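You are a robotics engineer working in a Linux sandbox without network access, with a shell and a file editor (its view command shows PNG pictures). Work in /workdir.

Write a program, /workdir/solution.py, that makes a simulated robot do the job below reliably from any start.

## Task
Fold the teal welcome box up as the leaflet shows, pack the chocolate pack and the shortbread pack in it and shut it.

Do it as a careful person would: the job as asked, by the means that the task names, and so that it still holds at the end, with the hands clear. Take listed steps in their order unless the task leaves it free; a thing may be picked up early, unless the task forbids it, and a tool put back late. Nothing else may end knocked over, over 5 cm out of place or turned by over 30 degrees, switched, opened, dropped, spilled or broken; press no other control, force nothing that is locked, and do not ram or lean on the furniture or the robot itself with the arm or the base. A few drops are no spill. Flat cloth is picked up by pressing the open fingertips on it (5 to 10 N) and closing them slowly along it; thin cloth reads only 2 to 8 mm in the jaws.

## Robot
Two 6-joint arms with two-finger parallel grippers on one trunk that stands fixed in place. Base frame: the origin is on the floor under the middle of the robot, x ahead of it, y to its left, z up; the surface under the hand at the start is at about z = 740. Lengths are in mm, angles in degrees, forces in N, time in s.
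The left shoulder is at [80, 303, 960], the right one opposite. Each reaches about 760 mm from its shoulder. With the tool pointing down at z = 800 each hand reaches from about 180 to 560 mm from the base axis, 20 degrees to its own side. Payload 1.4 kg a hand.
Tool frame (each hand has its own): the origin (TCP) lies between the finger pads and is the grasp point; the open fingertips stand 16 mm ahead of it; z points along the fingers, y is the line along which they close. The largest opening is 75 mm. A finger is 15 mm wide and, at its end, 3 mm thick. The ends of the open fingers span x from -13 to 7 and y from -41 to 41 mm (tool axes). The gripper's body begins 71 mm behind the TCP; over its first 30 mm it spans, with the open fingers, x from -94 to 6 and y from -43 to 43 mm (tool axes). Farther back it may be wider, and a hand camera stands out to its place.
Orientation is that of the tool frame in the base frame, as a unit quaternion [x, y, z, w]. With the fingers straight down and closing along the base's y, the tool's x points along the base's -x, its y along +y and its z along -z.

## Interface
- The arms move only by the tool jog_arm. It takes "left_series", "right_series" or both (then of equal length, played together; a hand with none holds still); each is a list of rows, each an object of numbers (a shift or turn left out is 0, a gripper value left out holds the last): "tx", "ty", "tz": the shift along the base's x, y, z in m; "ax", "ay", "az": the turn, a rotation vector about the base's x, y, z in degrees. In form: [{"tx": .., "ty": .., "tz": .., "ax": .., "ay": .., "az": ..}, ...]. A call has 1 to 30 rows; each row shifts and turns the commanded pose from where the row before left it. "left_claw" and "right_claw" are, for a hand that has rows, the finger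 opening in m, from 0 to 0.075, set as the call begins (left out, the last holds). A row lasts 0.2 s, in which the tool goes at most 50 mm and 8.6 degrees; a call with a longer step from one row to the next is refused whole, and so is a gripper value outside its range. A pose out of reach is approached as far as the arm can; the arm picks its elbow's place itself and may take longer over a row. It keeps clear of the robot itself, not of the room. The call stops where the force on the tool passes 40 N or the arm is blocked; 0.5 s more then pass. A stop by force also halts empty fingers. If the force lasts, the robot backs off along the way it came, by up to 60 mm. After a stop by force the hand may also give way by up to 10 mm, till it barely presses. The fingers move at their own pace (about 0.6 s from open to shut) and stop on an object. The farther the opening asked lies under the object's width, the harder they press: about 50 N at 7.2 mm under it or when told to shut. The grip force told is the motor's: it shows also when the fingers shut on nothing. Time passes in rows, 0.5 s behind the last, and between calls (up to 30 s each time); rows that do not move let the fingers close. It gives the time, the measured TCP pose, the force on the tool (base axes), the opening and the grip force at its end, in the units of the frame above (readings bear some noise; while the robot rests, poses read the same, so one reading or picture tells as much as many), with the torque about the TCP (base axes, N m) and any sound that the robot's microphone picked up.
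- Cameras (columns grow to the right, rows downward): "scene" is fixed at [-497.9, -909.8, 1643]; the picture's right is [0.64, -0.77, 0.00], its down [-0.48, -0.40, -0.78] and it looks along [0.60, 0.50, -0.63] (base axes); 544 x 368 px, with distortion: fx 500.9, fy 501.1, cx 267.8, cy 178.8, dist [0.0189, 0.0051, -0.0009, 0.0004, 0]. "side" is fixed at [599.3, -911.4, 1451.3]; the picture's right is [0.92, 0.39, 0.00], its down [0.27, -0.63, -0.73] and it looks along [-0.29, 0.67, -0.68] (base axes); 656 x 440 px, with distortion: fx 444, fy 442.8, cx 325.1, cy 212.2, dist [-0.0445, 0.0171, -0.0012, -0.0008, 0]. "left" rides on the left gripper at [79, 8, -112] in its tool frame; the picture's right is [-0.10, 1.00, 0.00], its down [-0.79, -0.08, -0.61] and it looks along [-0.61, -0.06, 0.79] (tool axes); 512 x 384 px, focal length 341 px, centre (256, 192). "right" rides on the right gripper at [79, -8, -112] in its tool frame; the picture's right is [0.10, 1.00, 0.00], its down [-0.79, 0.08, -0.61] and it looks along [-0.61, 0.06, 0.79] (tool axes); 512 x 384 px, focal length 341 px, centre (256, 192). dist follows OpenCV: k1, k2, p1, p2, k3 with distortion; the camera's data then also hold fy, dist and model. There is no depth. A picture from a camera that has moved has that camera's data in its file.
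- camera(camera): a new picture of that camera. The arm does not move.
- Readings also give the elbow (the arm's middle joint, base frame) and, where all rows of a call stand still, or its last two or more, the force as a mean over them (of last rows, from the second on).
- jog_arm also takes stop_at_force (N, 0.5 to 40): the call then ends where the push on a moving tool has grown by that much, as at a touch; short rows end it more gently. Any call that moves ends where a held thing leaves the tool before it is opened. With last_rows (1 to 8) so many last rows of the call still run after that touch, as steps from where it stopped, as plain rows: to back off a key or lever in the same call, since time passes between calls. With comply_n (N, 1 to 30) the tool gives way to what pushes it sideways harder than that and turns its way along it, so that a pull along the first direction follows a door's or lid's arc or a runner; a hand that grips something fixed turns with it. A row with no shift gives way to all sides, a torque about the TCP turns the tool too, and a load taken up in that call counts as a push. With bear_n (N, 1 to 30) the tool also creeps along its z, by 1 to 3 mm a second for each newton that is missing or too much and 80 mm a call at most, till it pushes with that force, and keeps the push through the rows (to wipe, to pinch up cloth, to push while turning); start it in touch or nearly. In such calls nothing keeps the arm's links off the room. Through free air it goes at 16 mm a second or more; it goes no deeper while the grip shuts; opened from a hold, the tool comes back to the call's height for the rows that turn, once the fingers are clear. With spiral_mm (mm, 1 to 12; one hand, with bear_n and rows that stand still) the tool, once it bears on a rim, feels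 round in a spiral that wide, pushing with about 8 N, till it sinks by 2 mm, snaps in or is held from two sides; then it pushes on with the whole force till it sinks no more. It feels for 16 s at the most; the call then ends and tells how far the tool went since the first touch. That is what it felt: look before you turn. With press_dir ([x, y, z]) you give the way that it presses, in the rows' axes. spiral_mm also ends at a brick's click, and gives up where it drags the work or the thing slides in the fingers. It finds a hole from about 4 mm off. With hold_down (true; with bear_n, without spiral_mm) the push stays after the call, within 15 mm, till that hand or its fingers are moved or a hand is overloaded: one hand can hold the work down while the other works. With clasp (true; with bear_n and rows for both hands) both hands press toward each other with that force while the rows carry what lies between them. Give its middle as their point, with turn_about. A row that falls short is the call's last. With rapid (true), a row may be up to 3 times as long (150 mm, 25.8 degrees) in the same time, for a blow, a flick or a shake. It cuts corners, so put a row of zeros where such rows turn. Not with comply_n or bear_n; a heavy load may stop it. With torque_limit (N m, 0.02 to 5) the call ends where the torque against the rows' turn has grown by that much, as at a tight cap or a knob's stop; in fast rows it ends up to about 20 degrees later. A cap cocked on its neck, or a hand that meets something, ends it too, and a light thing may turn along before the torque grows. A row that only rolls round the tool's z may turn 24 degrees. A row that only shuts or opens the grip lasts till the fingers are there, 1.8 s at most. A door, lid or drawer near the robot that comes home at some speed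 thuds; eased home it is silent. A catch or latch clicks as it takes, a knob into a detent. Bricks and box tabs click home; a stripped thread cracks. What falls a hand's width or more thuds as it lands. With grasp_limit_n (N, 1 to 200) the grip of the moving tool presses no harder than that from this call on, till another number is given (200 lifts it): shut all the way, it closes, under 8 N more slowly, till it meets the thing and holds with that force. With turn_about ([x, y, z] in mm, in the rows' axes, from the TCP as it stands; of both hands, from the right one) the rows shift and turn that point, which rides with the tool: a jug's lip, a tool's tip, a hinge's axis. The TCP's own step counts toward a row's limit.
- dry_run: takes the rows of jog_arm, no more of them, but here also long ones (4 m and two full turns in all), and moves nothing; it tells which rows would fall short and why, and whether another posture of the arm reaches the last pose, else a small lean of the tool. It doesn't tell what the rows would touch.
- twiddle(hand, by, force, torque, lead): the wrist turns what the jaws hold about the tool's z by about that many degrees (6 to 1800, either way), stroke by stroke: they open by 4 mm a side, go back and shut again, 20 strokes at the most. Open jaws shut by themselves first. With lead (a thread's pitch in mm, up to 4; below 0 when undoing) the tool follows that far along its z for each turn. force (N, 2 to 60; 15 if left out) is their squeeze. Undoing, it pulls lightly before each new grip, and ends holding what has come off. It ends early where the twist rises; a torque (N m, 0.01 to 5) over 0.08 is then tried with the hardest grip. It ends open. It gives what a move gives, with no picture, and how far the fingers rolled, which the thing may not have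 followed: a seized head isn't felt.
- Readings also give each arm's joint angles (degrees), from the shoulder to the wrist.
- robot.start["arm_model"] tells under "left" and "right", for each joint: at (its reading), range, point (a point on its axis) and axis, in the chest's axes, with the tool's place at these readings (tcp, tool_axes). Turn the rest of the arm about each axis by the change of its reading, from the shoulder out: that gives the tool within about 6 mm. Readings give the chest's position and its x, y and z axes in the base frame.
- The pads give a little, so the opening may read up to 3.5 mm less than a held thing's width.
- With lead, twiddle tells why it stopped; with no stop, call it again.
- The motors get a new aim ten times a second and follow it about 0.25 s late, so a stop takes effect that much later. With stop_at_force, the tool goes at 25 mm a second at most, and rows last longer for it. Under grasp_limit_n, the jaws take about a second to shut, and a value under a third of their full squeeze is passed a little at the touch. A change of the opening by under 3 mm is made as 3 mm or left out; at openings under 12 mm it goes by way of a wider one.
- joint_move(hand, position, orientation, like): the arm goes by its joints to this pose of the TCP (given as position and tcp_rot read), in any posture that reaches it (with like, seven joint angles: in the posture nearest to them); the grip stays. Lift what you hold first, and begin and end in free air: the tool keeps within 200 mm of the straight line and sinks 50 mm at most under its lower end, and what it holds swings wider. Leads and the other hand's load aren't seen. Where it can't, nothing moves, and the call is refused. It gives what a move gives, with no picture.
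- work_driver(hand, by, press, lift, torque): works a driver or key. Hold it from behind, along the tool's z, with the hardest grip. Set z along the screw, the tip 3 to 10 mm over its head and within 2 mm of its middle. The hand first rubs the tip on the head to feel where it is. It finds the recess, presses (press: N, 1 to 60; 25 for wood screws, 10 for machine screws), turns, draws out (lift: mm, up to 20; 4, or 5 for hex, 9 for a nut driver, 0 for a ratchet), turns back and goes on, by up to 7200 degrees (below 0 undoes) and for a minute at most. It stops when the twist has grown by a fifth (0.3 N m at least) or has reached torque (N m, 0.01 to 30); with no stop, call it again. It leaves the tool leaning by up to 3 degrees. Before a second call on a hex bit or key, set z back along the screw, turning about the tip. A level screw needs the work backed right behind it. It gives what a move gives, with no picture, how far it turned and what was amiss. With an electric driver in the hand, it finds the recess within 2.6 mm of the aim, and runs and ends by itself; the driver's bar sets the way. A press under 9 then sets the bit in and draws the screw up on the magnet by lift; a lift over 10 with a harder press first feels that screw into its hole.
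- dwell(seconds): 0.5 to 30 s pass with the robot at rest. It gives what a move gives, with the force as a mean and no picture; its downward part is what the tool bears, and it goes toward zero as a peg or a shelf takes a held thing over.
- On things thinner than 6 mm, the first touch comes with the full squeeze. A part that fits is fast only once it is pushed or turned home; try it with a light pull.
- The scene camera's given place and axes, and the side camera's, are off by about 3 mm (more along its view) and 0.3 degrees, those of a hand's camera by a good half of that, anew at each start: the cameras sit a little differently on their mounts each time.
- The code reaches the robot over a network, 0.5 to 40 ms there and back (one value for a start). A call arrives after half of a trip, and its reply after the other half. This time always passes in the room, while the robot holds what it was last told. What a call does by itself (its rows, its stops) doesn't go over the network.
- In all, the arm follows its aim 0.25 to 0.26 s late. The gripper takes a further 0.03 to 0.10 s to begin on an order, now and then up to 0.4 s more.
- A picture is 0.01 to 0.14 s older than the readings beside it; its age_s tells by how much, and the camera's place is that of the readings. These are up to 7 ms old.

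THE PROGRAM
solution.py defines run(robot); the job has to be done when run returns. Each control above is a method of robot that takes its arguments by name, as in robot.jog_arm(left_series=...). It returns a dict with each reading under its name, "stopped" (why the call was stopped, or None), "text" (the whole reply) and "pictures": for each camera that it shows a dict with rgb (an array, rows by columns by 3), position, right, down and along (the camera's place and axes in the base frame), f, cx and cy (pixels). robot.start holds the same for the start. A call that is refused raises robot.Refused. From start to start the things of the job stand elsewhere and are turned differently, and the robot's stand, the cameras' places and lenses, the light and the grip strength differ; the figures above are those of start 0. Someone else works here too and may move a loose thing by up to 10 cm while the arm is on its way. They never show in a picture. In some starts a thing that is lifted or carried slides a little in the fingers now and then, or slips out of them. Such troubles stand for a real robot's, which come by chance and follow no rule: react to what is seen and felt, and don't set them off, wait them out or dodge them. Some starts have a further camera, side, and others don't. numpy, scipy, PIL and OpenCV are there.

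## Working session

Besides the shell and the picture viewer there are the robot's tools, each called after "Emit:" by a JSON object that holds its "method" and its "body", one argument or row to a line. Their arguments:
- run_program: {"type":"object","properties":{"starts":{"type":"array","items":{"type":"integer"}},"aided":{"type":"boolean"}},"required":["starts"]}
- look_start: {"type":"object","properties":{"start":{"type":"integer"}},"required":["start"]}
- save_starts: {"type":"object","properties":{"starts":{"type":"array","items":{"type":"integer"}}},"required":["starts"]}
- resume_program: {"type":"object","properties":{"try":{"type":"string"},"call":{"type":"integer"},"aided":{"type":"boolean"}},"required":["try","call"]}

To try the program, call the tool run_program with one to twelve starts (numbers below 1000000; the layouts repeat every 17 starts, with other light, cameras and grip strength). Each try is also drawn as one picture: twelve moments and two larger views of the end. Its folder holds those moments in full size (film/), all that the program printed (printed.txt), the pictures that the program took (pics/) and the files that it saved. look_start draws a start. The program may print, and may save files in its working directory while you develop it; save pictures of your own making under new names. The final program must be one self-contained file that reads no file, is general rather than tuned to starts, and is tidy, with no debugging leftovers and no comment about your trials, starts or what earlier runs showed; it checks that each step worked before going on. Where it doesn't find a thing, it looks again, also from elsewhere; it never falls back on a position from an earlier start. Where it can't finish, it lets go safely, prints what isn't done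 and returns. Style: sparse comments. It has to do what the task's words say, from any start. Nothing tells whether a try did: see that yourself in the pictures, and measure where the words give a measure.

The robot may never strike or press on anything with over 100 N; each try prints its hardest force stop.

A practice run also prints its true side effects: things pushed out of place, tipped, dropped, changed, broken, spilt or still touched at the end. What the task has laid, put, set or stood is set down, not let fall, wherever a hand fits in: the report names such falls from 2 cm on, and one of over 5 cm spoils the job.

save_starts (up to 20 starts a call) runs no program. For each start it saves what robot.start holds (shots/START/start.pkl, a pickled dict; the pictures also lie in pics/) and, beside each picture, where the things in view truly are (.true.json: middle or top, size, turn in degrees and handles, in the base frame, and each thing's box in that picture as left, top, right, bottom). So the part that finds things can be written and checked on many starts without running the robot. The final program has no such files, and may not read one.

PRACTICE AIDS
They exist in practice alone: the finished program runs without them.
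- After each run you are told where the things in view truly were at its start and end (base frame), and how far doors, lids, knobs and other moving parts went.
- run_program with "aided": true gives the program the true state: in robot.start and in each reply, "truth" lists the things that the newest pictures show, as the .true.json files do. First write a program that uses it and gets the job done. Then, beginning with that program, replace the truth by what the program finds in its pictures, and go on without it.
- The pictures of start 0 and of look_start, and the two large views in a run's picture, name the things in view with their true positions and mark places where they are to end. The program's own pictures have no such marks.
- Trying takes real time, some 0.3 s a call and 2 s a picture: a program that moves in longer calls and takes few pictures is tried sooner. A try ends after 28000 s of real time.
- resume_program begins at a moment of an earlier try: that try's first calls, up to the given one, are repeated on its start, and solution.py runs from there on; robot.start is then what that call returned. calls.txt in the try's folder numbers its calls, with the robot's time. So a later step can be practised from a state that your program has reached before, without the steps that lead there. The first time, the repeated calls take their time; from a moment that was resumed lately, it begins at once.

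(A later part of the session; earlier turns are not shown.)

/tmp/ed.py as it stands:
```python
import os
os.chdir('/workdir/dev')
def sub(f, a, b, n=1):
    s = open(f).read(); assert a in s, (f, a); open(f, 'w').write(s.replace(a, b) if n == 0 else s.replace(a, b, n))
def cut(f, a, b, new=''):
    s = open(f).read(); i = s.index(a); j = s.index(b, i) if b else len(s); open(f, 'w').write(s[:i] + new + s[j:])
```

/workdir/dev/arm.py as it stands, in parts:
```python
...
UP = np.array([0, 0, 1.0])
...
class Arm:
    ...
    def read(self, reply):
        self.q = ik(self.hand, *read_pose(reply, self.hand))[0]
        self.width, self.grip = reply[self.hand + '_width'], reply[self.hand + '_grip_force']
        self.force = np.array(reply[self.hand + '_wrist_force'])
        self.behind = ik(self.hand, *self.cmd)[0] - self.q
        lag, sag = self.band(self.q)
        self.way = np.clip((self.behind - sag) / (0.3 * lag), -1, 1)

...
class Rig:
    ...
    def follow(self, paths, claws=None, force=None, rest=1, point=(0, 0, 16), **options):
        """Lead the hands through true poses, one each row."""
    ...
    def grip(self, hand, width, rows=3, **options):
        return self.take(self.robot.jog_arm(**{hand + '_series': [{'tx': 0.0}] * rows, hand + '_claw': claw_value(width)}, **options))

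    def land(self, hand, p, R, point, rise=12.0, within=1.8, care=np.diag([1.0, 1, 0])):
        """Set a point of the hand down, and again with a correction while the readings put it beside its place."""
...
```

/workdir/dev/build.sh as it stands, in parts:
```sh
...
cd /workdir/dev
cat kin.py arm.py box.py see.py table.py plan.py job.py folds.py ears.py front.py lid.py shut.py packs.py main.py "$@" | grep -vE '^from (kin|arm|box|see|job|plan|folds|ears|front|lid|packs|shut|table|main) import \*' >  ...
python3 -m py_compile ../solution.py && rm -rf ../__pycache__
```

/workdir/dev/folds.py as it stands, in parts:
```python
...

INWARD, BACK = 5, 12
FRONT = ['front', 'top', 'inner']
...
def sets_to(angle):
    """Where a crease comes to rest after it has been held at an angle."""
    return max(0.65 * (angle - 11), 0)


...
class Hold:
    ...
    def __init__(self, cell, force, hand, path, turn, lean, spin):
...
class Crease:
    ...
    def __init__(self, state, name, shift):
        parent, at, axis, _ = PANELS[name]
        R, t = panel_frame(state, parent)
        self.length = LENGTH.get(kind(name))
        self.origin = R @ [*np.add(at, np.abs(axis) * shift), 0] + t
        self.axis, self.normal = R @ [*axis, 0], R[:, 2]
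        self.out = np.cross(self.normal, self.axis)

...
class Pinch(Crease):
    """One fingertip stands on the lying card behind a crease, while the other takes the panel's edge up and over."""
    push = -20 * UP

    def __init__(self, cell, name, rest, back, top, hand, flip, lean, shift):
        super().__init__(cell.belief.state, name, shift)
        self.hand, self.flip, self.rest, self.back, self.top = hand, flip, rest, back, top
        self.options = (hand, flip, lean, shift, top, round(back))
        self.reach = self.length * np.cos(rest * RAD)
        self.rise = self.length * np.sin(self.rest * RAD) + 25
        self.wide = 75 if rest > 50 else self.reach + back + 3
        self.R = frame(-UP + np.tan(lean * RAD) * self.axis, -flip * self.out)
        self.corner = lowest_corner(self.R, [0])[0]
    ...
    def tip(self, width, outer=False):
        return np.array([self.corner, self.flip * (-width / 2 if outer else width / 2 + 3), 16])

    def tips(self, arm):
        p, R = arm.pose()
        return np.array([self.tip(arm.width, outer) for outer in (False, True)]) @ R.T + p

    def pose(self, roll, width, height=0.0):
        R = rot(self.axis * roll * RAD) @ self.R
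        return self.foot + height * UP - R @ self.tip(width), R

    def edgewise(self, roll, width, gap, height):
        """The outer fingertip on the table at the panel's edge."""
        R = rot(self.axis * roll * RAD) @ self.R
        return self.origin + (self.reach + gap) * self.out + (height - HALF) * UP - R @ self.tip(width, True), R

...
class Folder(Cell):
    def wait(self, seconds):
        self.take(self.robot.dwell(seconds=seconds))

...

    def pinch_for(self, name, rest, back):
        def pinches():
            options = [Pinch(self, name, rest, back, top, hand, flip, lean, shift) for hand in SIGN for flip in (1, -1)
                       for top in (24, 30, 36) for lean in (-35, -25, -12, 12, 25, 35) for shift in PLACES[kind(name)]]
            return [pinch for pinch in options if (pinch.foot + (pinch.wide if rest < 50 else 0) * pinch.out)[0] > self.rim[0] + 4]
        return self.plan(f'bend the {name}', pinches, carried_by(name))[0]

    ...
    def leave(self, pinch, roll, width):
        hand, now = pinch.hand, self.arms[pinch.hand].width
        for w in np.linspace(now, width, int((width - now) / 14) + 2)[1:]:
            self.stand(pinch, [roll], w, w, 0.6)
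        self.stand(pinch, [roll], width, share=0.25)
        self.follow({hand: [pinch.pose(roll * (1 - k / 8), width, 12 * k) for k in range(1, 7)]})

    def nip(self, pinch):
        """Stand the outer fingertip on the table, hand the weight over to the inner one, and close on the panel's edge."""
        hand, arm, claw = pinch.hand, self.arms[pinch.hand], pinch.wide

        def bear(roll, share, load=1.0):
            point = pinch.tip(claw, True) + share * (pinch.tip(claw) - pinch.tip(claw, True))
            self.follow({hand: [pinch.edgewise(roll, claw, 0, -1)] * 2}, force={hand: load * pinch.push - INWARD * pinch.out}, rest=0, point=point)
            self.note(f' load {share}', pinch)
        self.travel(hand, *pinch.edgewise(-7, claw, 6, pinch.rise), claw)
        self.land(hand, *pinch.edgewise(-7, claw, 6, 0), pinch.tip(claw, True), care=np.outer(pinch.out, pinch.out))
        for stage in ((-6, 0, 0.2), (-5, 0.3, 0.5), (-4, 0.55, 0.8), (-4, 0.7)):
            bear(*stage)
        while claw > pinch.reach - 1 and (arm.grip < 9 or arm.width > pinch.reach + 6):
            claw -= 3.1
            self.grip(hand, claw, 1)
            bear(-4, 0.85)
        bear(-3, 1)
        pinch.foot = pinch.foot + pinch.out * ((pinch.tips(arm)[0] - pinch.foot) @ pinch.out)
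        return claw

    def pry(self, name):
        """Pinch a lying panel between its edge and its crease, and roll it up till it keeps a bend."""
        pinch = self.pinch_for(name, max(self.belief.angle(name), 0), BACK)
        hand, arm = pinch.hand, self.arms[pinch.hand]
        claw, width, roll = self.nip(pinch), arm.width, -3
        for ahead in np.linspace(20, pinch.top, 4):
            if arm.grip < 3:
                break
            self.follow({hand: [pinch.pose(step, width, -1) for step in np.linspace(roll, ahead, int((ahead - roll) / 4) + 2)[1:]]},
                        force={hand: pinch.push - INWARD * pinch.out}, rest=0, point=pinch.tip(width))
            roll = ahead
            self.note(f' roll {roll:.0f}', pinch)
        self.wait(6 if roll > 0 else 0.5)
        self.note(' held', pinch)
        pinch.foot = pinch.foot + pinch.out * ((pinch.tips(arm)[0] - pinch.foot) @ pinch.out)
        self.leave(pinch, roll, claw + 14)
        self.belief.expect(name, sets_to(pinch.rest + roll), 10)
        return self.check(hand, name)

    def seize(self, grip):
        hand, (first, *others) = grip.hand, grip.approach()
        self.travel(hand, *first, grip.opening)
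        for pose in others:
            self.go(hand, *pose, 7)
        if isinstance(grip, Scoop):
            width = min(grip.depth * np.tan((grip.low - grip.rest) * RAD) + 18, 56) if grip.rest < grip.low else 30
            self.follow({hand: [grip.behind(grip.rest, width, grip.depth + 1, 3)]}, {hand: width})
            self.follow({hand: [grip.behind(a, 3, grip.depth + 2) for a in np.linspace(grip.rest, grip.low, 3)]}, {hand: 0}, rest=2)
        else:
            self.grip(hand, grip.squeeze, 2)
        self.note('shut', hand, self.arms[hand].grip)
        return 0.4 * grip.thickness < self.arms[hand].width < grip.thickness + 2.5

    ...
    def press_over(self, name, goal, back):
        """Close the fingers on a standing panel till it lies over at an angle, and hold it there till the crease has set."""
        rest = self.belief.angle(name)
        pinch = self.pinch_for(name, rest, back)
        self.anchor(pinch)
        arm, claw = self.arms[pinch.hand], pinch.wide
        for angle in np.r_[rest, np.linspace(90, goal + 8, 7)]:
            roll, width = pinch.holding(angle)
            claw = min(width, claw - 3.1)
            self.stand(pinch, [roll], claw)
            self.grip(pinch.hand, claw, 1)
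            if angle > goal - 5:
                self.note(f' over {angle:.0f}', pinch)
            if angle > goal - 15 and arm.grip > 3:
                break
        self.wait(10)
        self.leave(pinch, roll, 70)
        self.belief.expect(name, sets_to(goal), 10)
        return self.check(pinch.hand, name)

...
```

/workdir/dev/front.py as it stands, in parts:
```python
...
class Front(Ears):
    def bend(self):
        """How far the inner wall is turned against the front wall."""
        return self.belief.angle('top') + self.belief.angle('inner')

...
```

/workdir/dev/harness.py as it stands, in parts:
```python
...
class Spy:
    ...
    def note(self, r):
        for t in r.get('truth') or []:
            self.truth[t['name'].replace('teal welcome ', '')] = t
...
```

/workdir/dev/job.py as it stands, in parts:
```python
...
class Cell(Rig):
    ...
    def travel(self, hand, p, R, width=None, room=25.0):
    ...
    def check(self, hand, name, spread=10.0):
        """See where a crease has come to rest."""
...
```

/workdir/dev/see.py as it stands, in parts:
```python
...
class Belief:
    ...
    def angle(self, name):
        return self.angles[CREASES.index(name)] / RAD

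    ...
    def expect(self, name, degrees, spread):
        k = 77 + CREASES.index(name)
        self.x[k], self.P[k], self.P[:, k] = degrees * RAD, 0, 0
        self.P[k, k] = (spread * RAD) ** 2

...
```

Emit:
{"method": "resume_program", "body": {
  "try": "069_start2",
  "call": 268,
  "aided": true
}}

```text
start 2: the program ran to its end; ended at 546 s after 55 calls; force stops 0; side effects: none; picture: runs/075_start2/film.png
truly, at the start (base frame, mm): teal welcome box middle [427.0, -183.0, 741.0], turned 157.0 degrees; chocolate pack middle [610.0, 145.0, 749.0], turned 57.0 degrees; teal welcome box inside top [426.0, -185.0, 743.0], turned 157.0 degrees; shortbread pack middle [475.0, 169.0, 750.0], turned -95.0 degrees; teal welcome box back wall middle [385.0, -281.0, 741.0], turned to -0.0 degrees (shut 90.0, open 0.0); teal welcome box right back ear middle [278.0, -234.0, 741.0], turned to 0.0 degrees (shut 90.0, open 0.0); teal welcome box right side middle [320.0, -137.0, 741.0], turned to 0.0 degrees (shut 90.0, open 0.0); teal welcome box lid middle [345.0, -373.0, 741.0], turned to -0.0 degrees (shut 90.0, open 0.0); teal welcome box right lid wing middle [246.0, -335.0, 741.0], turned to 0.0 degrees (shut 90.0, open 0.0); teal welcome box left back ear middle [491.0, -326.0, 741.0], turned to 0.0 degrees (shut 90.0, open 0.0); teal welcome box left side middle [533.0, -229.0, 741.0], turned to 0.0 degrees (shut 90.0, open 0.0); teal welcome box left lid wing middle [441.0, -418.0, 741.0], turned to 0.0 degrees (shut 90.0, open 0.0); teal welcome box front wall middle [469.0, -85.0, 741.0], turned to -0.0 degrees (shut 90.0, open 0.0); teal welcome box right front ear middle [362.0, -38.0, 741.0], turned to -0.0 degrees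 (shut 90.0, open 0.0); teal welcome box wall top middle [480.0, -60.0, 741.0], turned to -0.0 degrees (shut 90.0, open 0.0); teal welcome box lid flap middle [307.0, -462.0, 741.0], turned to 0.0 degrees (shut 90.0, open 0.0)
truly, at the end (base frame, mm): teal welcome box middle [448.0, -22.0, 741.0], turned 179.0 degrees; chocolate pack middle [490.0, 330.0, 749.0], turned 0.0 degrees; teal welcome box inside top [448.0, -24.0, 743.0], turned 179.0 degrees; shortbread pack middle [351.0, 329.0, 750.0], turned 179.0 degrees; teal welcome box right back ear middle [329.0, -125.0, 742.0], turned to 0.4 degrees (shut 90.0, open 0.0); teal welcome box right lid wing middle [337.0, -230.0, 742.0], turned to 0.5 degrees (shut 90.0, open 0.0); teal welcome box right side middle [331.0, -20.0, 742.0], turned to 0.1 degrees (shut 90.0, open 0.0); teal welcome box back wall middle [445.0, -128.0, 742.0], turned to 0.0 degrees (shut 90.0, open 0.0); teal welcome box lid middle [443.0, -229.0, 742.0], turned to -0.0 degrees (shut 90.0, open 0.0); teal welcome box right front ear middle [334.0, 88.0, 742.0], turned to 1.0 degrees (shut 90.0, open 0.0); teal welcome box left back ear middle [541.0, -130.0, 766.0], turned to -0.8 degrees (shut 90.0, open 0.0); teal welcome box lid flap middle [441.0, -326.0, 742.0], turned to 0.2 degrees (shut 90.0, open 0.0); teal welcome box left side middle [543.0, -24.0, 766.0], turned to 81.6 degrees (shut 90.0, open 0.0); teal welcome box front wall middle [450.0, 84.0, 742.0], turned to 0.2 degrees (shut 90.0, open 0.0); teal welcome box left lid wing middle [549.0, -235.0, 742.0], turned to 0.1 degrees (shut 90.0, open 0.0); teal welcome box wall top middle [450.0, 112.0, 742.0], turned to 0.3 degrees (shut 90.0, open 0.0)
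truly, parts that move: teal welcome box back wall turns from 90 (shut) to 0 (open) degrees: -0 at the start, -1.6 to 0.3 on the way, 0 at the end; teal welcome box right back ear turns from 90 (shut) to 0 (open) degrees: 0 at the start, 0 to 0.4 on the way, 0.4 at the end; teal welcome box right side turns from 90 (shut) to 0 (open) degrees: 0 at the start, 0 to 13.7 on the way, 0.1 at the end; teal welcome box lid turns from 90 (shut) to 0 (open) degrees: -0 at the start, -0.6 to 0.1 on the way, -0 at the end; teal welcome box right lid wing turns from 90 (shut) to 0 (open) degrees: 0 at the start, 0 to 0.6 on the way, 0.5 at the end; teal welcome box left back ear turns from 90 (shut) to 0 (open) degrees: 0 at the start, -6 to 0.1 on the way, -0.8 at the end; teal welcome box left side turns from 90 (shut) to 0 (open) degrees: 0 at the start, 0 to 138.6 on the way, 81.6 at the end; teal welcome box left lid wing turns from 90 (shut) to 0 (open) degrees: 0 at the start, 0 to 0.1 on the way, 0.1 at the end
```

```bash
cd /workdir/dev; ./G 075_start2 130 '^look'
```

```text
268 bend the side+ ('right', -1, 25, 0, 36, 12) None 1 424,-17 y180 side-=82
274 load 0 in -30.5 7.0 out 35.8 -2.2 w 63.9 g 0.5 F 4 437,-20 y179 
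275 load 0.3 in -30.9 6.5 out 35.5 -2.2 w 63.9 g 0.2 F 10 437,-20 y179 
276 load 0.55 in -29.7 3.6 out 36.5 -3.2 w 63.5 g 0.0 F 15 438,-20 y179 
277 load 0.7 in -27.9 1.6 out 38.4 -4.0 w 63.5 g 0.1 F 19 438,-20 y179 
279 load 0.85 in -23.1 -0.5 out 39.9 -4.9 w 60.1 g 0.1 F 21 438,-20 y179 
281 load 0.85 in -19.9 -1.2 out 39.9 -5.0 w 57.0 g 0.0 F 21 438,-20 y179 
283 load 0.85 in -16.0 -1.5 out 40.4 -4.9 w 53.6 g 0.0 F 22 438,-20 y179 
285 load 0.85 in -13.3 -2.0 out 40.1 -5.2 w 50.5 g 0.0 F 22 438,-20 y179 
287 load 0.85 in -9.8 -2.2 out 40.4 -5.1 w 47.4 g 0.0 F 21 437,-20 y179 
289 load 0.85 in -10.1 -1.0 out 40.1 -4.6 w 47.4 g 0.1 F 21 437,-20 y179 
290 load 1 in -10.8 -0.9 out 39.5 -3.9 w 47.4 g 0.0 F 18 437,-20 y179 
291 held in -10.7 -0.9 out 39.6 -3.8 w 47.4 g 0.0 F 18 437,-20 y179 
 seen side+ 0 true 0 in 2
296 bend the side+ ('right', -1, 25, 0, 36, 12) None 1 437,-20 y180 
300 load 0 in -21.0 5.5 out 45.7 -2.7 w 64.2 g 0.8 F 3 438,-21 y179 
301 load 0.3 in -24.4 5.2 out 42.3 -3.0 w 64.2 g 1.1 F 10 442,-22 y179 
302 load 0.55 in -23.4 3.5 out 43.1 -3.2 w 63.9 g 0.1 F 14 442,-22 y179 
303 load 0.7 in -22.3 0.6 out 44.4 -4.2 w 63.9 g 0.1 F 19 442,-22 y179 
305 load 0.85 in -16.3 -1.3 out 47.1 -5.0 w 60.5 g 0.0 F 23 442,-22 y179 
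307 load 0.85 in -14.2 -2.0 out 46.1 -5.0 w 57.4 g 0.1 F 22 442,-22 y179 
309 load 0.85 in -10.8 -2.5 out 46.3 -5.1 w 54.2 g 0.0 F 23 442,-22 y179 
311 load 0.85 in -7.9 -2.6 out 46.1 -5.1 w 51.1 g 0.1 F 22 442,-22 y179 
313 load 0.85 in -6.7 -2.0 out 44.2 -5.1 w 48.0 g 0.2 F 21 444,-22 y179 
315 load 0.85 in -5.1 -1.6 out 42.8 -4.4 w 45.0 g 0.0 F 22 445,-22 y179 
316 load 1 in -5.0 -2.0 out 42.9 -4.2 w 45.0 g 0.1 F 19 445,-22 y179 
317 held in -5.1 -2.0 out 42.8 -4.2 w 45.0 g 0.0 F 19 445,-22 y179 
 seen side+ 1 true 0 in 2
cpu 3 calls 323 time 546.4
```

```bash
cd /workdir/dev; cat > /tmp/e.py <<'E'
exec(open('/tmp/ed.py').read())
cut('folds.py', "    def nip(self, pinch):", "    def pry(self, name):", '''    def nip(self, pinch):
        """Slide the outer fingertip along the table to the panel's edge, and roll till the inner one bears and the jaws bite."""
        hand, arm, claw, roll = pinch.hand, self.arms[pinch.hand], pinch.wide, -6.0

        def bear(gap, load, share=0.0):
            point = pinch.tip(claw, True) + share * (pinch.tip(claw) - pinch.tip(claw, True))
            self.follow({hand: [pinch.edgewise(roll, claw, gap, -1)] * 2}, {hand: claw}, {hand: load * (pinch.push - INWARD * pinch.out)}, 0, point)
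            self.note(f' bear {roll:.1f} {gap:.0f}', pinch)
            return (pinch.tips(arm) - pinch.origin) @ pinch.out - pinch.reach
        self.travel(hand, *pinch.edgewise(roll, claw, 6, pinch.rise), claw)
        self.land(hand, *pinch.edgewise(roll, claw, 6, 0), pinch.tip(claw, True), care=np.outer(pinch.out, pinch.out))
        for gap in range(3, -20, -3):
            edge = bear(gap, 0.15)[1]
            if edge < -2:
                break
        for load in (0.5, 0.8, 1):
            before = bear(edge, load)
        while roll < 7 and claw > pinch.reach - 1 and (arm.grip < 11 or arm.width > pinch.reach + 7):
            claw -= 3.1
            inner, outer = (after := bear(edge, 1, min(arm.grip / 10, 1))) - before
            if inner + outer > 0 and arm.grip < 11:
                roll, claw = roll + 0.8, claw + 3.1 * (arm.grip < 2.5)
                after = bear(edge, 1, min(arm.grip / 10, 1))
            before = after
        pinch.foot = pinch.foot + pinch.out * ((pinch.tips(arm)[0] - pinch.foot) @ pinch.out)
        return claw, roll

''')
sub('folds.py', "claw, width, roll = self.nip(pinch), arm.width, -3", "(claw, roll), width = self.nip(pinch), arm.width")
sub('folds.py', "INWARD, BACK = 5, 12", "INWARD, BACK = 4, 12")
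E
python3 /tmp/e.py; ./X 069_start2/ck_268.pkl "J.pry('side+'); J.pry('side+')"
```

```text
(no output)
```

Emit:
{"method": "resume_program", "body": {
  "try": "075_start2",
  "call": 268,
  "aided": true
}}

```text
start 2: the program ran to its end; ended at 584 s after 83 calls; force stops 0; side effects: none; picture: runs/076_start2/film.png
truly, at the start (base frame, mm): teal welcome box middle [427.0, -183.0, 741.0], turned 157.0 degrees; chocolate pack middle [610.0, 145.0, 749.0], turned 57.0 degrees; teal welcome box inside top [426.0, -185.0, 743.0], turned 157.0 degrees; shortbread pack middle [475.0, 169.0, 750.0], turned -95.0 degrees; teal welcome box back wall middle [385.0, -281.0, 741.0], turned to -0.0 degrees (shut 90.0, open 0.0); teal welcome box right back ear middle [278.0, -234.0, 741.0], turned to 0.0 degrees (shut 90.0, open 0.0); teal welcome box right side middle [320.0, -137.0, 741.0], turned to 0.0 degrees (shut 90.0, open 0.0); teal welcome box lid middle [345.0, -373.0, 741.0], turned to -0.0 degrees (shut 90.0, open 0.0); teal welcome box right lid wing middle [246.0, -335.0, 741.0], turned to 0.0 degrees (shut 90.0, open 0.0); teal welcome box left back ear middle [491.0, -326.0, 741.0], turned to 0.0 degrees (shut 90.0, open 0.0); teal welcome box left side middle [533.0, -229.0, 741.0], turned to 0.0 degrees (shut 90.0, open 0.0); teal welcome box left lid wing middle [441.0, -418.0, 741.0], turned to 0.0 degrees (shut 90.0, open 0.0); teal welcome box front wall middle [469.0, -85.0, 741.0], turned to -0.0 degrees (shut 90.0, open 0.0); teal welcome box right front ear middle [362.0, -38.0, 741.0], turned to -0.0 degrees (shut 90.0, open 0.0); teal welcome box wall top middle [480.0, -60.0, 741.0], turned to -0.0 degrees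 (shut 90.0, open 0.0); teal welcome box lid flap middle [307.0, -462.0, 741.0], turned to 0.0 degrees (shut 90.0, open 0.0)
truly, at the end (base frame, mm): teal welcome box middle [429.0, -18.0, 741.0], turned -180.0 degrees; chocolate pack middle [490.0, 330.0, 749.0], turned 0.0 degrees; teal welcome box inside top [429.0, -20.0, 743.0], turned -180.0 degrees; shortbread pack middle [351.0, 329.0, 750.0], turned 179.0 degrees; teal welcome box right back ear middle [315.0, -124.0, 751.0], turned to 0.3 degrees (shut 90.0, open 0.0); teal welcome box right side middle [315.0, -18.0, 751.0], turned to 23.2 degrees (shut 90.0, open 0.0); teal welcome box right lid wing middle [324.0, -228.0, 742.0], turned to 0.5 degrees (shut 90.0, open 0.0); teal welcome box back wall middle [429.0, -124.0, 742.0], turned to 0.1 degrees (shut 90.0, open 0.0); teal welcome box lid middle [429.0, -225.0, 742.0], turned to -0.1 degrees (shut 90.0, open 0.0); teal welcome box right front ear middle [315.0, 89.0, 752.0], turned to 0.7 degrees (shut 90.0, open 0.0); teal welcome box left back ear middle [525.0, -124.0, 766.0], turned to -0.8 degrees (shut 90.0, open 0.0); teal welcome box lid flap middle [430.0, -322.0, 742.0], turned to 0.2 degrees (shut 90.0, open 0.0); teal welcome box left side middle [524.0, -18.0, 766.0], turned to 81.5 degrees (shut 90.0, open 0.0); teal welcome box front wall middle [429.0, 88.0, 742.0], turned to 0.5 degrees (shut 90.0, open 0.0); teal welcome box left lid wing middle [535.0, -228.0, 742.0], turned to 0.1 degrees (shut 90.0, open 0.0); teal welcome box wall top middle [429.0, 116.0, 742.0], turned to 0.3 degrees (shut 90.0, open 0.0)
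truly, parts that move: teal welcome box back wall turns from 90 (shut) to 0 (open) degrees: -0 at the start, -0 to 0.2 on the way, 0.1 at the end; teal welcome box right back ear turns from 90 (shut) to 0 (open) degrees: 0 at the start, 0 to 0.4 on the way, 0.3 at the end; teal welcome box right side turns from 90 (shut) to 0 (open) degrees: 0 at the start, 0 to 46.2 on the way, 23.2 at the end; teal welcome box lid turns from 90 (shut) to 0 (open) degrees: -0 at the start, -0.2 to -0 on the way, -0.1 at the end; teal welcome box right lid wing turns from 90 (shut) to 0 (open) degrees: 0 at the start, 0 to 0.5 on the way, 0.5 at the end; teal welcome box left back ear turns from 90 (shut) to 0 (open) degrees: 0 at the start, -0.8 to 0 on the way, -0.8 at the end; teal welcome box left side turns from 90 (shut) to 0 (open) degrees: 0 at the start, 0 to 81.7 on the way, 81.5 at the end; teal welcome box left lid wing turns from 90 (shut) to 0 (open) degrees: 0 at the start, 0 to 0.1 on the way, 0.1 at the end
```

```bash
cd /workdir/dev; ./G 076_start2 130 '^look'
```

```text
268 bend the side+ ('right', -1, 25, 0, 36, 12) None 1 424,-17 y180 side-=82
272 bear -6.0 3 in -13.0 4.4 out 53.1 -2.4 w 63.5 g 0.4 F 5 424,-17 y180 
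273 bear -6.0 0 in -13.5 3.8 out 53.1 -2.6 w 63.9 g 0.2 F 6 424,-17 y180 
274 bear -6.0 -3 in -13.6 2.8 out 53.1 -2.8 w 63.9 g 0.5 F 6 424,-17 y180 
275 bear -6.0 -6 in -13.7 1.9 out 53.1 -3.0 w 63.9 g 1.1 F 7 424,-17 y180 
276 bear -6.0 -9 in -13.6 1.4 out 53.1 -2.6 w 63.9 g 1.3 F 5 424,-17 y180 
277 bear -6.0 -12 in -14.1 0.4 out 52.8 -2.8 w 63.9 g 1.0 F 6 424,-17 y180 
278 bear -6.0 -15 in -15.4 0.2 out 51.4 -2.8 w 63.9 g 1.1 F 6 425,-17 y180 
279 bear -6.0 -18 in -18.9 0.3 out 47.9 -2.6 w 63.9 g 0.9 F 4 426,-17 y180 
280 bear -6.0 -1 in -17.3 2.6 out 49.0 -2.9 w 63.5 g 0.4 F 14 426,-17 y180 
281 bear -6.0 -1 in -17.5 1.9 out 49.2 -3.6 w 63.9 g 0.1 F 20 426,-17 y180 
282 bear -6.0 -1 in -16.8 1.7 out 49.8 -4.0 w 63.9 g 0.6 F 24 426,-17 y180 
283 bear -6.0 -1 in -12.6 1.2 out 51.0 -4.1 w 60.8 g 0.0 F 23 426,-17 y180 
284 bear -5.2 -1 in -18.1 1.4 out 48.6 -4.2 w 63.9 g 1.1 F 20 426,-17 y180 
285 bear -5.2 -1 in -14.0 0.6 out 49.9 -4.1 w 61.1 g 0.4 F 23 426,-17 y180 
286 bear -4.4 -1 in -18.4 1.0 out 48.6 -3.8 w 64.2 g 0.5 F 20 426,-17 y180 
287 bear -4.4 -1 in -14.2 0.1 out 49.8 -4.0 w 61.1 g 0.1 F 24 426,-17 y180 
288 bear -3.6 -1 in -18.9 0.2 out 48.2 -3.9 w 64.2 g 0.3 F 20 426,-17 y180 
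289 bear -3.6 -1 in -14.6 -0.8 out 49.7 -4.3 w 61.4 g 0.7 F 23 426,-17 y180 
290 bear -2.8 -1 in -18.8 -0.9 out 48.6 -4.0 w 64.5 g 1.0 F 20 426,-17 y180 
291 bear -2.8 -1 in -15.4 -1.4 out 49.8 -3.9 w 62.3 g 4.0 F 22 425,-17 y180 
292 bear -2.0 -1 in -16.5 -1.8 out 48.8 -3.9 w 62.3 g 3.3 F 20 425,-17 y180 
293 bear -2.0 -1 in -14.5 -1.8 out 48.6 -4.2 w 60.1 g 10.6 F 23 425,-17 y180 
294 bear -1.2 -1 in -12.8 -2.4 out 50.3 -3.5 w 60.1 g 10.2 F 20 425,-17 y180 
295 bear -1.2 -1 in -8.9 -3.4 out 50.8 -4.4 w 56.7 g 9.2 F 24 426,-17 y180 
296 bear -0.4 -1 in -10.3 -2.5 out 49.4 -2.7 w 56.7 g 9.6 F 22 426,-17 y180 side+=2
297 bear -0.4 -1 in -6.7 -3.0 out 49.0 -3.1 w 52.7 g 5.8 F 24 427,-17 y180 
298 bear 0.4 -1 in -8.8 -2.0 out 46.9 -2.3 w 52.7 g 5.4 F 23 427,-17 y180 
299 bear 0.4 -1 in -7.1 -2.2 out 47.0 -2.7 w 51.1 g 14.0 F 23 427,-17 y180 
300 roll 20 in -8.8 -2.6 out 41.6 14.5 w 50.2 g 8.9 F 20 427,-17 y180 side+=24
301 roll 25 in -9.3 -2.9 out 39.0 18.8 w 49.9 g 6.4 F 20 427,-17 y180 side+=30
302 roll 31 in -10.0 -3.4 out 35.7 22.7 w 49.6 g 4.4 F 21 427,-17 y180 side+=36
303 roll 36 in -10.4 -3.6 out 32.7 26.1 w 49.3 g 3.0 F 20 427,-17 y180 side+=42
304 held in -10.3 -3.6 out 32.3 26.2 w 49.0 g 2.7 F 21 427,-17 y180 
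 seen side+ 20 true 20 in 2
309 bend the side+ ('right', -1, 25, 0, 36, 12) None 1 426,-18 y180 
315 bear -6.0 3 in -13.0 4.4 out 50.7 -2.3 w 61.1 g 0.4 F 3 426,-18 y180 
316 bear -6.0 0 in -13.1 3.6 out 50.7 -2.3 w 61.1 g 0.3 F 5 426,-18 y180 
317 bear -6.0 -3 in -13.5 2.9 out 50.4 -2.3 w 61.1 g 0.2 F 5 426,-18 y180 
318 bear -6.0 -6 in -13.8 1.9 out 50.2 -2.6 w 61.1 g 0.6 F 5 426,-18 y180 
319 bear -6.0 -9 in -15.0 1.4 out 49.0 -2.7 w 61.1 g 0.9 F 5 426,-18 y180 
320 bear -6.0 -12 in -15.3 0.6 out 48.7 -2.8 w 61.1 g 1.0 F 6 426,-18 y180 
321 bear -6.0 -15 in -15.8 0.4 out 48.2 -2.6 w 61.1 g 0.7 F 5 426,-18 y180 
322 bear -6.0 -18 in -19.0 0.1 out 45.0 -2.9 w 61.1 g 1.5 F 6 428,-18 y180 
323 bear -6.0 -1 in -17.9 3.1 out 45.9 -2.9 w 61.1 g 0.1 F 14 428,-18 y180 
324 bear -6.0 -1 in -16.5 2.6 out 47.3 -3.4 w 61.1 g 0.0 F 20 428,-18 y180 
325 bear -6.0 -1 in -16.9 2.1 out 46.9 -4.0 w 61.1 g 0.2 F 21 428,-18 y180 
326 bear -6.0 -1 in -14.0 1.6 out 46.8 -4.1 w 58.0 g 0.1 F 23 428,-18 y180 
327 bear -5.2 -1 in -18.2 1.7 out 45.6 -4.0 w 61.1 g 0.8 F 19 428,-18 y180 
328 bear -5.2 -1 in -14.3 1.0 out 46.8 -4.1 w 58.3 g 0.1 F 23 428,-18 y180 
329 bear -4.4 -1 in -18.5 1.2 out 45.6 -4.0 w 61.4 g 1.3 F 20 428,-18 y180 
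330 bear -4.4 -1 in -14.5 0.1 out 46.6 -4.4 w 58.3 g 0.1 F 23 428,-18 y180 
331 bear -3.6 -1 in -18.7 -0.1 out 45.6 -3.9 w 61.4 g 1.1 F 19 428,-18 y180 
332 bear -3.6 -1 in -15.1 -0.6 out 46.4 -4.1 w 58.6 g 0.4 F 23 428,-18 y180 
333 bear -2.8 -1 in -19.4 -1.2 out 45.2 -4.2 w 61.7 g 1.1 F 19 428,-18 y180 
334 bear -2.8 -1 in -16.4 -1.4 out 44.9 -4.2 w 58.3 g 2.3 F 23 427,-18 y180 
335 bear -2.0 -1 in -20.1 -2.0 out 44.2 -4.3 w 61.4 g 0.7 F 20 428,-18 y180 
336 bear -2.0 -1 in -17.7 -1.8 out 44.5 -4.4 w 59.2 g 4.7 F 23 428,-18 y-180 
337 bear -1.2 -1 in -17.8 -2.1 out 44.1 -4.0 w 58.9 g 4.4 F 20 428,-18 y-180 
338 bear -1.2 -1 in -16.1 -2.1 out 43.9 -4.2 w 57.0 g 10.7 F 24 428,-18 y-180 
339 bear -0.4 -1 in -14.4 -2.5 out 45.3 -2.8 w 56.7 g 9.8 F 21 428,-18 y-180 side+=22
340 bear -0.4 -1 in -10.9 -3.5 out 44.8 -3.8 w 52.7 g 4.1 F 22 429,-18 y180 
341 bear 0.4 -1 in -13.4 -1.9 out 42.0 -2.2 w 52.4 g 3.2 F 21 429,-18 y180 
342 bear 0.4 -1 in -11.2 -2.2 out 42.3 -2.8 w 50.5 g 10.8 F 25 429,-18 y-180 
343 bear 1.2 -1 in -10.1 -2.5 out 43.4 -2.1 w 50.5 g 11.0 F 21 429,-18 y-180 side+=24
344 roll 20 in -12.6 -2.5 out 36.4 14.0 w 48.7 g 0.8 F 20 429,-18 y180 side+=46
345 held in -12.6 -2.5 out 36.3 14.3 w 48.7 g 0.7 F 19 430,-18 y180 
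 seen side+ 24 true 23 in 2
cpu 3 calls 351 time 584.2
```

```bash
cd /workdir/dev; cat > /tmp/e.py <<'E'
exec(open('/tmp/ed.py').read())
cut('folds.py', "    def nip(self, pinch):", "    def seize(self, grip):", '''    def nip(self, pinch):
        """Slide the outer fingertip along the table to the panel's edge, and roll till the inner one bears and the jaws bite."""
        hand, arm, claw, roll, gap = pinch.hand, self.arms[pinch.hand], pinch.wide, -5.0, 5

        def bear(down, inward):
            point = pinch.tip(claw, True) + min(arm.grip / 10, 1) * (pinch.tip(claw) - pinch.tip(claw, True))
            self.follow({hand: [pinch.edgewise(roll, claw, gap, -1)] * 2}, {hand: claw}, {hand: -down * UP - inward * pinch.out}, 0, point)
            self.note(f' bear {roll:.1f} {inward:.0f}', pinch)
            return (pinch.tips(arm) - pinch.origin) @ pinch.out - pinch.reach
        self.travel(hand, *pinch.edgewise(roll, claw, gap, pinch.rise), claw)
        self.land(hand, *pinch.edgewise(roll, claw, gap, 0), pinch.tip(claw, True), care=np.outer(pinch.out, pinch.out))
        for inward in np.arange(2, 8, 0.7):
            tips = bear(3, inward)
            if tips[1] < -1:
                break
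        gap = tips[1]
        for down in (10, 16, 20):
            tips = bear(down, pinch.inward * down / 20)
        while roll < 7 and claw > pinch.reach - 1 and (arm.grip < 11 or arm.width > pinch.reach + 7):
            claw -= 3.1
            if (bear(20, pinch.inward) - tips).sum() > 0 and arm.grip < 11:
                roll, claw = roll + 0.8, claw + 3.1 * (arm.grip < 2.5)
                bear(20, pinch.inward)
            tips = (pinch.tips(arm) - pinch.origin) @ pinch.out - pinch.reach
        return claw, roll

    def pry(self, name):
        """Pinch a lying panel between its edge and its crease, and roll it up till it keeps a bend."""
        pinch = self.pinch_for(name, max(self.belief.angle(name), 0), 12, (24, 32, 40, 48))
        hand, arm = pinch.hand, self.arms[pinch.hand]
        claw, roll = self.nip(pinch)
        pinch.step_to(arm)
        for ahead in range(16, pinch.top + 1, 4):
            if arm.grip < 1:
                break
            self.follow({hand: [pinch.pose(step, arm.width, -1) for step in np.linspace(roll, ahead, int((ahead - roll) / 5) + 2)[1:]]},
                        force={hand: pinch.push - pinch.inward * pinch.out}, rest=0, point=pinch.tip(arm.width))
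            roll = ahead
            self.note(f' roll {roll:.0f}', pinch)
            if arm.grip < 3:
                claw -= 3.1
                self.grip(hand, claw, 1)
                self.note(' closed', pinch)
        self.wait(7 if arm.grip > 1 else 0.5)
        self.note(' held', pinch)
        pinch.step_to(arm)
        self.leave(pinch, roll, pinch.wide + 3)
        self.belief.expect(name, sets_to(pinch.rest + roll), 10)
        return self.check(hand, name)

''')
sub('folds.py', "INWARD, BACK = 4, 12\n", "")
sub('folds.py', "    push = -20 * UP\n\n    def __init__(self, cell, name, rest, back", "    push, inward = -20 * UP, 5\n\n    def __init__(self, cell, name, rest, back")
sub('folds.py', "    def pose(self, roll, width, height=0.0):", '''    def step_to(self, arm):
        self.foot = self.foot + self.out * ((self.tips(arm)[0] - self.foot) @ self.out)

    def pose(self, roll, width, height=0.0):''')
sub('folds.py', "def pinch_for(self, name, rest, back):", "def pinch_for(self, name, rest, back, tops):")
sub('folds.py', "for top in (24, 30, 36) for lean", "for top in tops for lean")
sub('folds.py', "self.pinch_for(name, rest, back)", "self.pinch_for(name, rest, back, (24, 30, 36))")
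E
python3 /tmp/e.py; ./X 069_start11/ck_181.pkl "J.pry('side+'); J.pry('side+')"
```

```text
(no output)
```

Emit:
{"method": "resume_program", "body": {
  "try": "069_start11",
  "call": 181,
  "aided": true
}}

```text
start 11: the program ran to its end; ended at 433 s after 88 calls; force stops 0; side effects: none; picture: runs/077_start11/film.png
truly, at the start (base frame, mm): teal welcome box middle [455.0, -233.0, 741.0], turned 174.0 degrees; chocolate pack middle [594.0, 50.0, 749.0], turned -170.0 degrees; teal welcome box inside top [455.0, -235.0, 743.0], turned 174.0 degrees; shortbread pack middle [377.0, 97.0, 750.0], turned 34.0 degrees; teal welcome box right side middle [339.0, -221.0, 741.0], turned to 0.0 degrees (shut 90.0, open 0.0); teal welcome box right back ear middle [328.0, -326.0, 741.0], turned to 0.0 degrees (shut 90.0, open 0.0); teal welcome box right front ear middle [351.0, -114.0, 741.0], turned to -0.0 degrees (shut 90.0, open 0.0); teal welcome box back wall middle [443.0, -339.0, 741.0], turned to -0.0 degrees (shut 90.0, open 0.0); teal welcome box front wall middle [466.0, -128.0, 741.0], turned to -0.0 degrees (shut 90.0, open 0.0); teal welcome box right lid wing middle [327.0, -431.0, 741.0], turned to 0.0 degrees (shut 90.0, open 0.0); teal welcome box wall top middle [469.0, -100.0, 741.0], turned to -0.0 degrees (shut 90.0, open 0.0); teal welcome box inner wall middle [472.0, -73.0, 741.0], turned to 0.0 degrees (shut 90.0, open 0.0); teal welcome box lid middle [432.0, -439.0, 741.0], turned to 0.0 degrees (shut 90.0, open 0.0); teal welcome box left side middle [570.0, -246.0, 741.0], turned to 0.0 degrees (shut 90.0, open 0.0); teal welcome box left back ear middle [559.0, -351.0, 741.0], turned to 0.0 degrees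 (shut 90.0, open 0.0); teal welcome box left front ear middle [582.0, -139.0, 741.0], turned to -0.0 degrees (shut 90.0, open 0.0)
truly, at the end (base frame, mm): teal welcome box middle [435.0, -22.0, 741.0], turned -180.0 degrees; chocolate pack middle [491.0, 326.0, 749.0], turned -180.0 degrees; teal welcome box inside top [435.0, -24.0, 743.0], turned -180.0 degrees; shortbread pack middle [349.0, 326.0, 750.0], turned 0.0 degrees; teal welcome box right front ear middle [324.0, 85.0, 756.0], turned to 0.8 degrees (shut 90.0, open 0.0); teal welcome box right side middle [324.0, -23.0, 756.0], turned to 34.7 degrees (shut 90.0, open 0.0); teal welcome box front wall middle [435.0, 84.0, 742.0], turned to 0.5 degrees (shut 90.0, open 0.0); teal welcome box wall top middle [435.0, 112.0, 742.0], turned to 0.5 degrees (shut 90.0, open 0.0); teal welcome box inner wall middle [435.0, 139.0, 743.0], turned to 0.0 degrees (shut 90.0, open 0.0); teal welcome box right back ear middle [324.0, -128.0, 756.0], turned to 0.6 degrees (shut 90.0, open 0.0); teal welcome box left front ear middle [531.0, 85.0, 766.0], turned to -0.8 degrees (shut 90.0, open 0.0); teal welcome box left side middle [531.0, -22.0, 766.0], turned to 80.9 degrees (shut 90.0, open 0.0); teal welcome box back wall middle [436.0, -129.0, 741.0], turned to -0.0 degrees (shut 90.0, open 0.0); teal welcome box left back ear middle [531.0, -128.0, 766.0], turned to -0.7 degrees (shut 90.0, open 0.0); teal welcome box right lid wing middle [330.0, -233.0, 742.0], turned to 0.4 degrees (shut 90.0, open 0.0); teal welcome box lid middle [436.0, -230.0, 741.0], turned to 0.0 degrees (shut 90.0, open 0.0)
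truly, parts that move: teal welcome box right side turns from 90 (shut) to 0 (open) degrees: 0 at the start, 0 to 66.2 on the way, 34.7 at the end; teal welcome box right back ear turns from 90 (shut) to 0 (open) degrees: 0 at the start, 0 to 0.7 on the way, 0.6 at the end; teal welcome box right front ear turns from 90 (shut) to 0 (open) degrees: -0 at the start, -0 to 1.2 on the way, 0.8 at the end; teal welcome box back wall turns from 90 (shut) to 0 (open) degrees: -0 at the start, -1.4 to 0.3 on the way, -0 at the end; teal welcome box front wall turns from 90 (shut) to 0 (open) degrees: -0 at the start, -0.1 to 1.3 on the way, 0.5 at the end; teal welcome box right lid wing turns from 90 (shut) to 0 (open) degrees: 0 at the start, 0 to 0.5 on the way, 0.4 at the end; teal welcome box wall top turns from 90 (shut) to 0 (open) degrees: -0 at the start, -0 to 1 on the way, 0.5 at the end; teal welcome box inner wall turns from 90 (shut) to 0 (open) degrees: 0 at the start, 0 to 0.1 on the way, 0 at the end
```

```bash
cd /workdir/dev; ./G 077_start11 130 '^look' | sed 's/ in / /; s/ out / /'
```

```text
181 bend the side+ ('right', -1, 25, 0, 40, 12) None 0.98 430,-21 y-180 side-=81
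185 bear -5.0 2 -11.1 6.2 55.4 0.4 w 63.8 g 0.0 F 9 430,-21 y-180 
186 bear -5.0 3 -11.1 6.2 55.5 0.4 w 63.9 g 0.5 F 9 430,-21 y-180 
187 bear -5.0 3 -11.0 6.3 55.7 0.4 w 63.9 g 0.3 F 9 430,-21 y-180 
188 bear -5.0 4 -12.1 6.1 54.6 0.1 w 64.0 g 0.4 F 10 430,-21 y-180 
189 bear -5.0 5 -12.5 6.4 54.2 0.5 w 64.0 g 1.6 F 9 430,-21 y-180 
190 bear -5.0 6 -12.8 6.6 53.9 0.5 w 64.0 g 1.3 F 10 430,-21 y-180 
191 bear -5.0 6 -13.0 6.7 53.7 0.6 w 64.0 g 1.8 F 8 430,-21 y-180 
192 bear -5.0 7 -13.8 6.6 53.1 0.4 w 64.2 g 1.8 F 10 430,-21 y-180 
193 bear -5.0 8 -14.0 6.5 52.9 0.3 w 64.2 g 2.7 F 9 430,-21 y-180 
194 bear -5.0 2 -12.0 4.6 54.8 -0.0 w 63.9 g 0.3 F 14 430,-21 y-180 
195 bear -5.0 4 -11.8 3.7 55.1 -0.7 w 64.0 g 0.9 F 18 430,-21 y-180 
196 bear -5.0 5 -11.3 2.9 55.5 -1.4 w 63.9 g 0.2 F 22 430,-21 y-180 
197 bear -5.0 5 -6.3 1.3 57.6 -2.1 w 61.0 g 0.4 F 27 430,-21 y-180 
198 bear -4.2 5 -11.8 2.3 55.3 -1.4 w 64.2 g 1.6 F 23 430,-21 y-180 
199 bear -4.2 5 -6.0 -0.2 58.2 -3.0 w 61.2 g 0.6 F 26 430,-21 y-180 
200 bear -3.4 5 -12.3 1.3 55.1 -1.4 w 64.5 g 1.2 F 24 430,-21 y-180 
201 bear -3.4 5 -7.1 -0.7 57.6 -2.8 w 61.8 g 2.1 F 27 428,-20 y-180 
202 bear -2.6 5 -13.2 0.6 54.8 -1.5 w 65.0 g 1.0 F 23 429,-20 y-180 
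203 bear -2.6 5 -10.8 0.2 54.7 -1.7 w 62.5 g 8.4 F 26 429,-20 y-180 
204 bear -1.8 5 -9.8 -0.2 55.3 -1.3 w 62.2 g 7.6 F 23 429,-20 y-180 
205 bear -1.8 5 -8.1 -1.2 56.0 -2.7 w 61.2 g 16.7 F 26 429,-20 y-180 
206 bear -1.8 5 -4.5 -1.6 57.0 -2.9 w 58.6 g 18.6 F 26 429,-20 y-180 
207 bear -1.8 5 1.1 -1.5 56.1 -2.5 w 52.0 g 0.1 F 26 432,-21 y-180 
208 bear -1.0 5 -3.5 0.2 53.8 -1.3 w 54.3 g 0.1 F 24 433,-21 y-180 
209 bear -1.0 5 -2.6 0.2 51.2 -1.8 w 50.9 g 0.0 F 27 433,-20 y-179 
210 bear -1.0 5 -1.7 0.1 50.7 -1.9 w 49.4 g 8.5 F 28 432,-21 y-179 
211 bear -0.2 5 -1.3 -0.2 50.9 -1.1 w 49.2 g 7.5 F 24 432,-21 y-179 side+=2
212 bear -0.2 5 0.6 -1.5 52.4 -2.6 w 48.8 g 16.7 F 27 432,-21 y-180 
213 roll 16 -3.4 -0.3 45.8 12.9 w 48.0 g 12.3 F 22 433,-21 y-180 side+=19
214 roll 20 -3.8 -0.5 44.5 15.5 w 47.9 g 11.1 F 23 433,-21 y-180 side+=23
215 roll 24 -4.2 -0.8 42.5 18.5 w 47.5 g 10.4 F 23 433,-21 y-180 side+=27
216 roll 28 -4.7 -0.8 40.2 21.4 w 47.2 g 8.6 F 22 433,-21 y-180 side+=31
217 roll 32 -5.3 -1.7 38.0 23.6 w 47.1 g 7.0 F 21 433,-21 y-180 side+=36
218 roll 36 -5.8 -2.1 35.4 26.0 w 46.8 g 6.3 F 22 433,-21 y-180 side+=40
219 roll 40 -6.0 -2.3 33.0 28.4 w 46.6 g 4.4 F 22 433,-21 y-180 side+=44
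220 held -6.1 -2.1 32.8 28.6 w 46.5 g 4.3 F 22 433,-21 y-180 
 seen side+ 22 true 22 2
226 bend the side+ ('right', -1, 35, 0, 40, 12) None 1 433,-21 y-180 
230 bear -5.0 2 -12.3 5.7 51.4 0.4 w 60.9 g 0.8 F 11 433,-21 y-180 
231 bear -5.0 3 -12.3 5.8 51.5 0.5 w 61.0 g 0.5 F 12 433,-21 y-180 
232 bear -5.0 3 -12.3 5.7 51.5 0.5 w 61.0 g 0.7 F 11 433,-21 y-180 
233 bear -5.0 4 -13.4 5.6 50.4 0.2 w 61.0 g 1.2 F 11 433,-21 y-180 
234 bear -5.0 5 -13.6 5.5 50.2 0.3 w 61.0 g 1.4 F 12 433,-21 y-180 
235 bear -5.0 6 -14.1 5.7 49.8 0.3 w 61.2 g 1.4 F 11 433,-21 y-180 
236 bear -5.0 6 -14.4 5.6 49.5 0.1 w 61.2 g 1.7 F 12 433,-21 y-180 
237 bear -5.0 7 -14.7 5.6 49.4 0.0 w 61.3 g 1.9 F 11 433,-21 y-180 
238 bear -5.0 8 -15.1 5.7 49.0 0.1 w 61.3 g 2.8 F 11 433,-21 y-180 
239 bear -5.0 2 -12.7 3.8 51.2 -0.4 w 61.0 g 0.6 F 16 433,-21 y-180 
240 bear -5.0 4 -12.4 2.7 51.5 -0.9 w 61.0 g 1.4 F 22 433,-21 y-180 
241 bear -5.0 5 -11.6 1.3 52.3 -1.7 w 61.0 g 0.9 F 25 433,-21 y-180 
242 bear -5.0 5 -5.6 0.1 54.4 -2.7 w 57.1 g 0.6 F 28 432,-21 y-180 
243 bear -4.2 5 -11.0 1.0 52.4 -1.6 w 60.4 g 1.1 F 25 432,-21 y-180 
244 bear -4.2 5 -6.4 -0.1 54.1 -2.3 w 57.6 g 1.3 F 28 431,-21 y-180 
245 bear -3.4 5 -11.7 0.0 52.1 -1.9 w 60.8 g 1.5 F 25 432,-21 y-180 
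246 bear -3.4 5 -8.7 -0.2 52.7 -2.1 w 58.5 g 3.9 F 29 430,-20 y-180 
247 bear -2.6 5 -9.3 -0.5 51.9 -1.9 w 58.2 g 1.8 F 25 430,-20 y-180 
248 bear -2.6 5 -7.9 0.1 51.2 -1.8 w 56.1 g 11.3 F 28 430,-20 y-180 
249 bear -2.6 5 -1.0 -2.3 54.8 -3.4 w 52.8 g 9.0 F 26 431,-20 y-180 
250 bear -1.8 5 -3.0 -1.8 52.8 -2.7 w 52.8 g 9.4 F 25 431,-20 y-180 
251 bear -1.8 5 0.8 -2.6 53.7 -3.2 w 49.9 g 10.9 F 26 432,-21 y-180 
252 bear -1.0 5 -0.9 -1.8 51.9 -2.1 w 49.8 g 11.1 F 26 432,-21 y-180 
253 roll 16 -5.7 -0.4 43.9 13.1 w 48.4 g 3.1 F 23 432,-21 y-180 side+=42
254 roll 20 -5.4 -0.8 42.7 16.1 w 48.0 g 1.4 F 23 432,-21 y-180 side+=47
255 closed -4.2 -0.6 42.4 16.3 w 46.6 g 8.7 F 22 432,-21 y-180 
256 roll 24 -5.1 -0.8 40.3 18.8 w 46.4 g 7.0 F 23 432,-21 y-180 side+=51
257 roll 28 -5.3 -1.0 38.1 21.4 w 45.8 g 4.7 F 22 432,-21 y-180 side+=56
258 roll 32 -5.7 -1.4 35.9 23.4 w 45.4 g 2.9 F 21 432,-21 y-180 side+=60
259 closed -4.4 -1.2 35.2 22.9 w 43.4 g 4.7 F 22 434,-21 y-180 side+=58
260 roll 36 -5.1 -1.7 32.5 24.8 w 43.0 g 3.0 F 23 434,-21 y-180 side+=62
261 roll 40 -9.3 -2.0 26.1 26.5 w 42.4 g 2.2 F 21 438,-23 y180 side+=66
262 closed -8.4 -1.3 25.8 26.5 w 41.1 g 14.8 F 21 438,-23 y180 
263 held -8.7 -1.3 25.6 26.5 w 41.1 g 14.5 F 21 439,-23 y180 
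 seen side+ 35 true 35 2
cpu 3 calls 269 time 432.8
```

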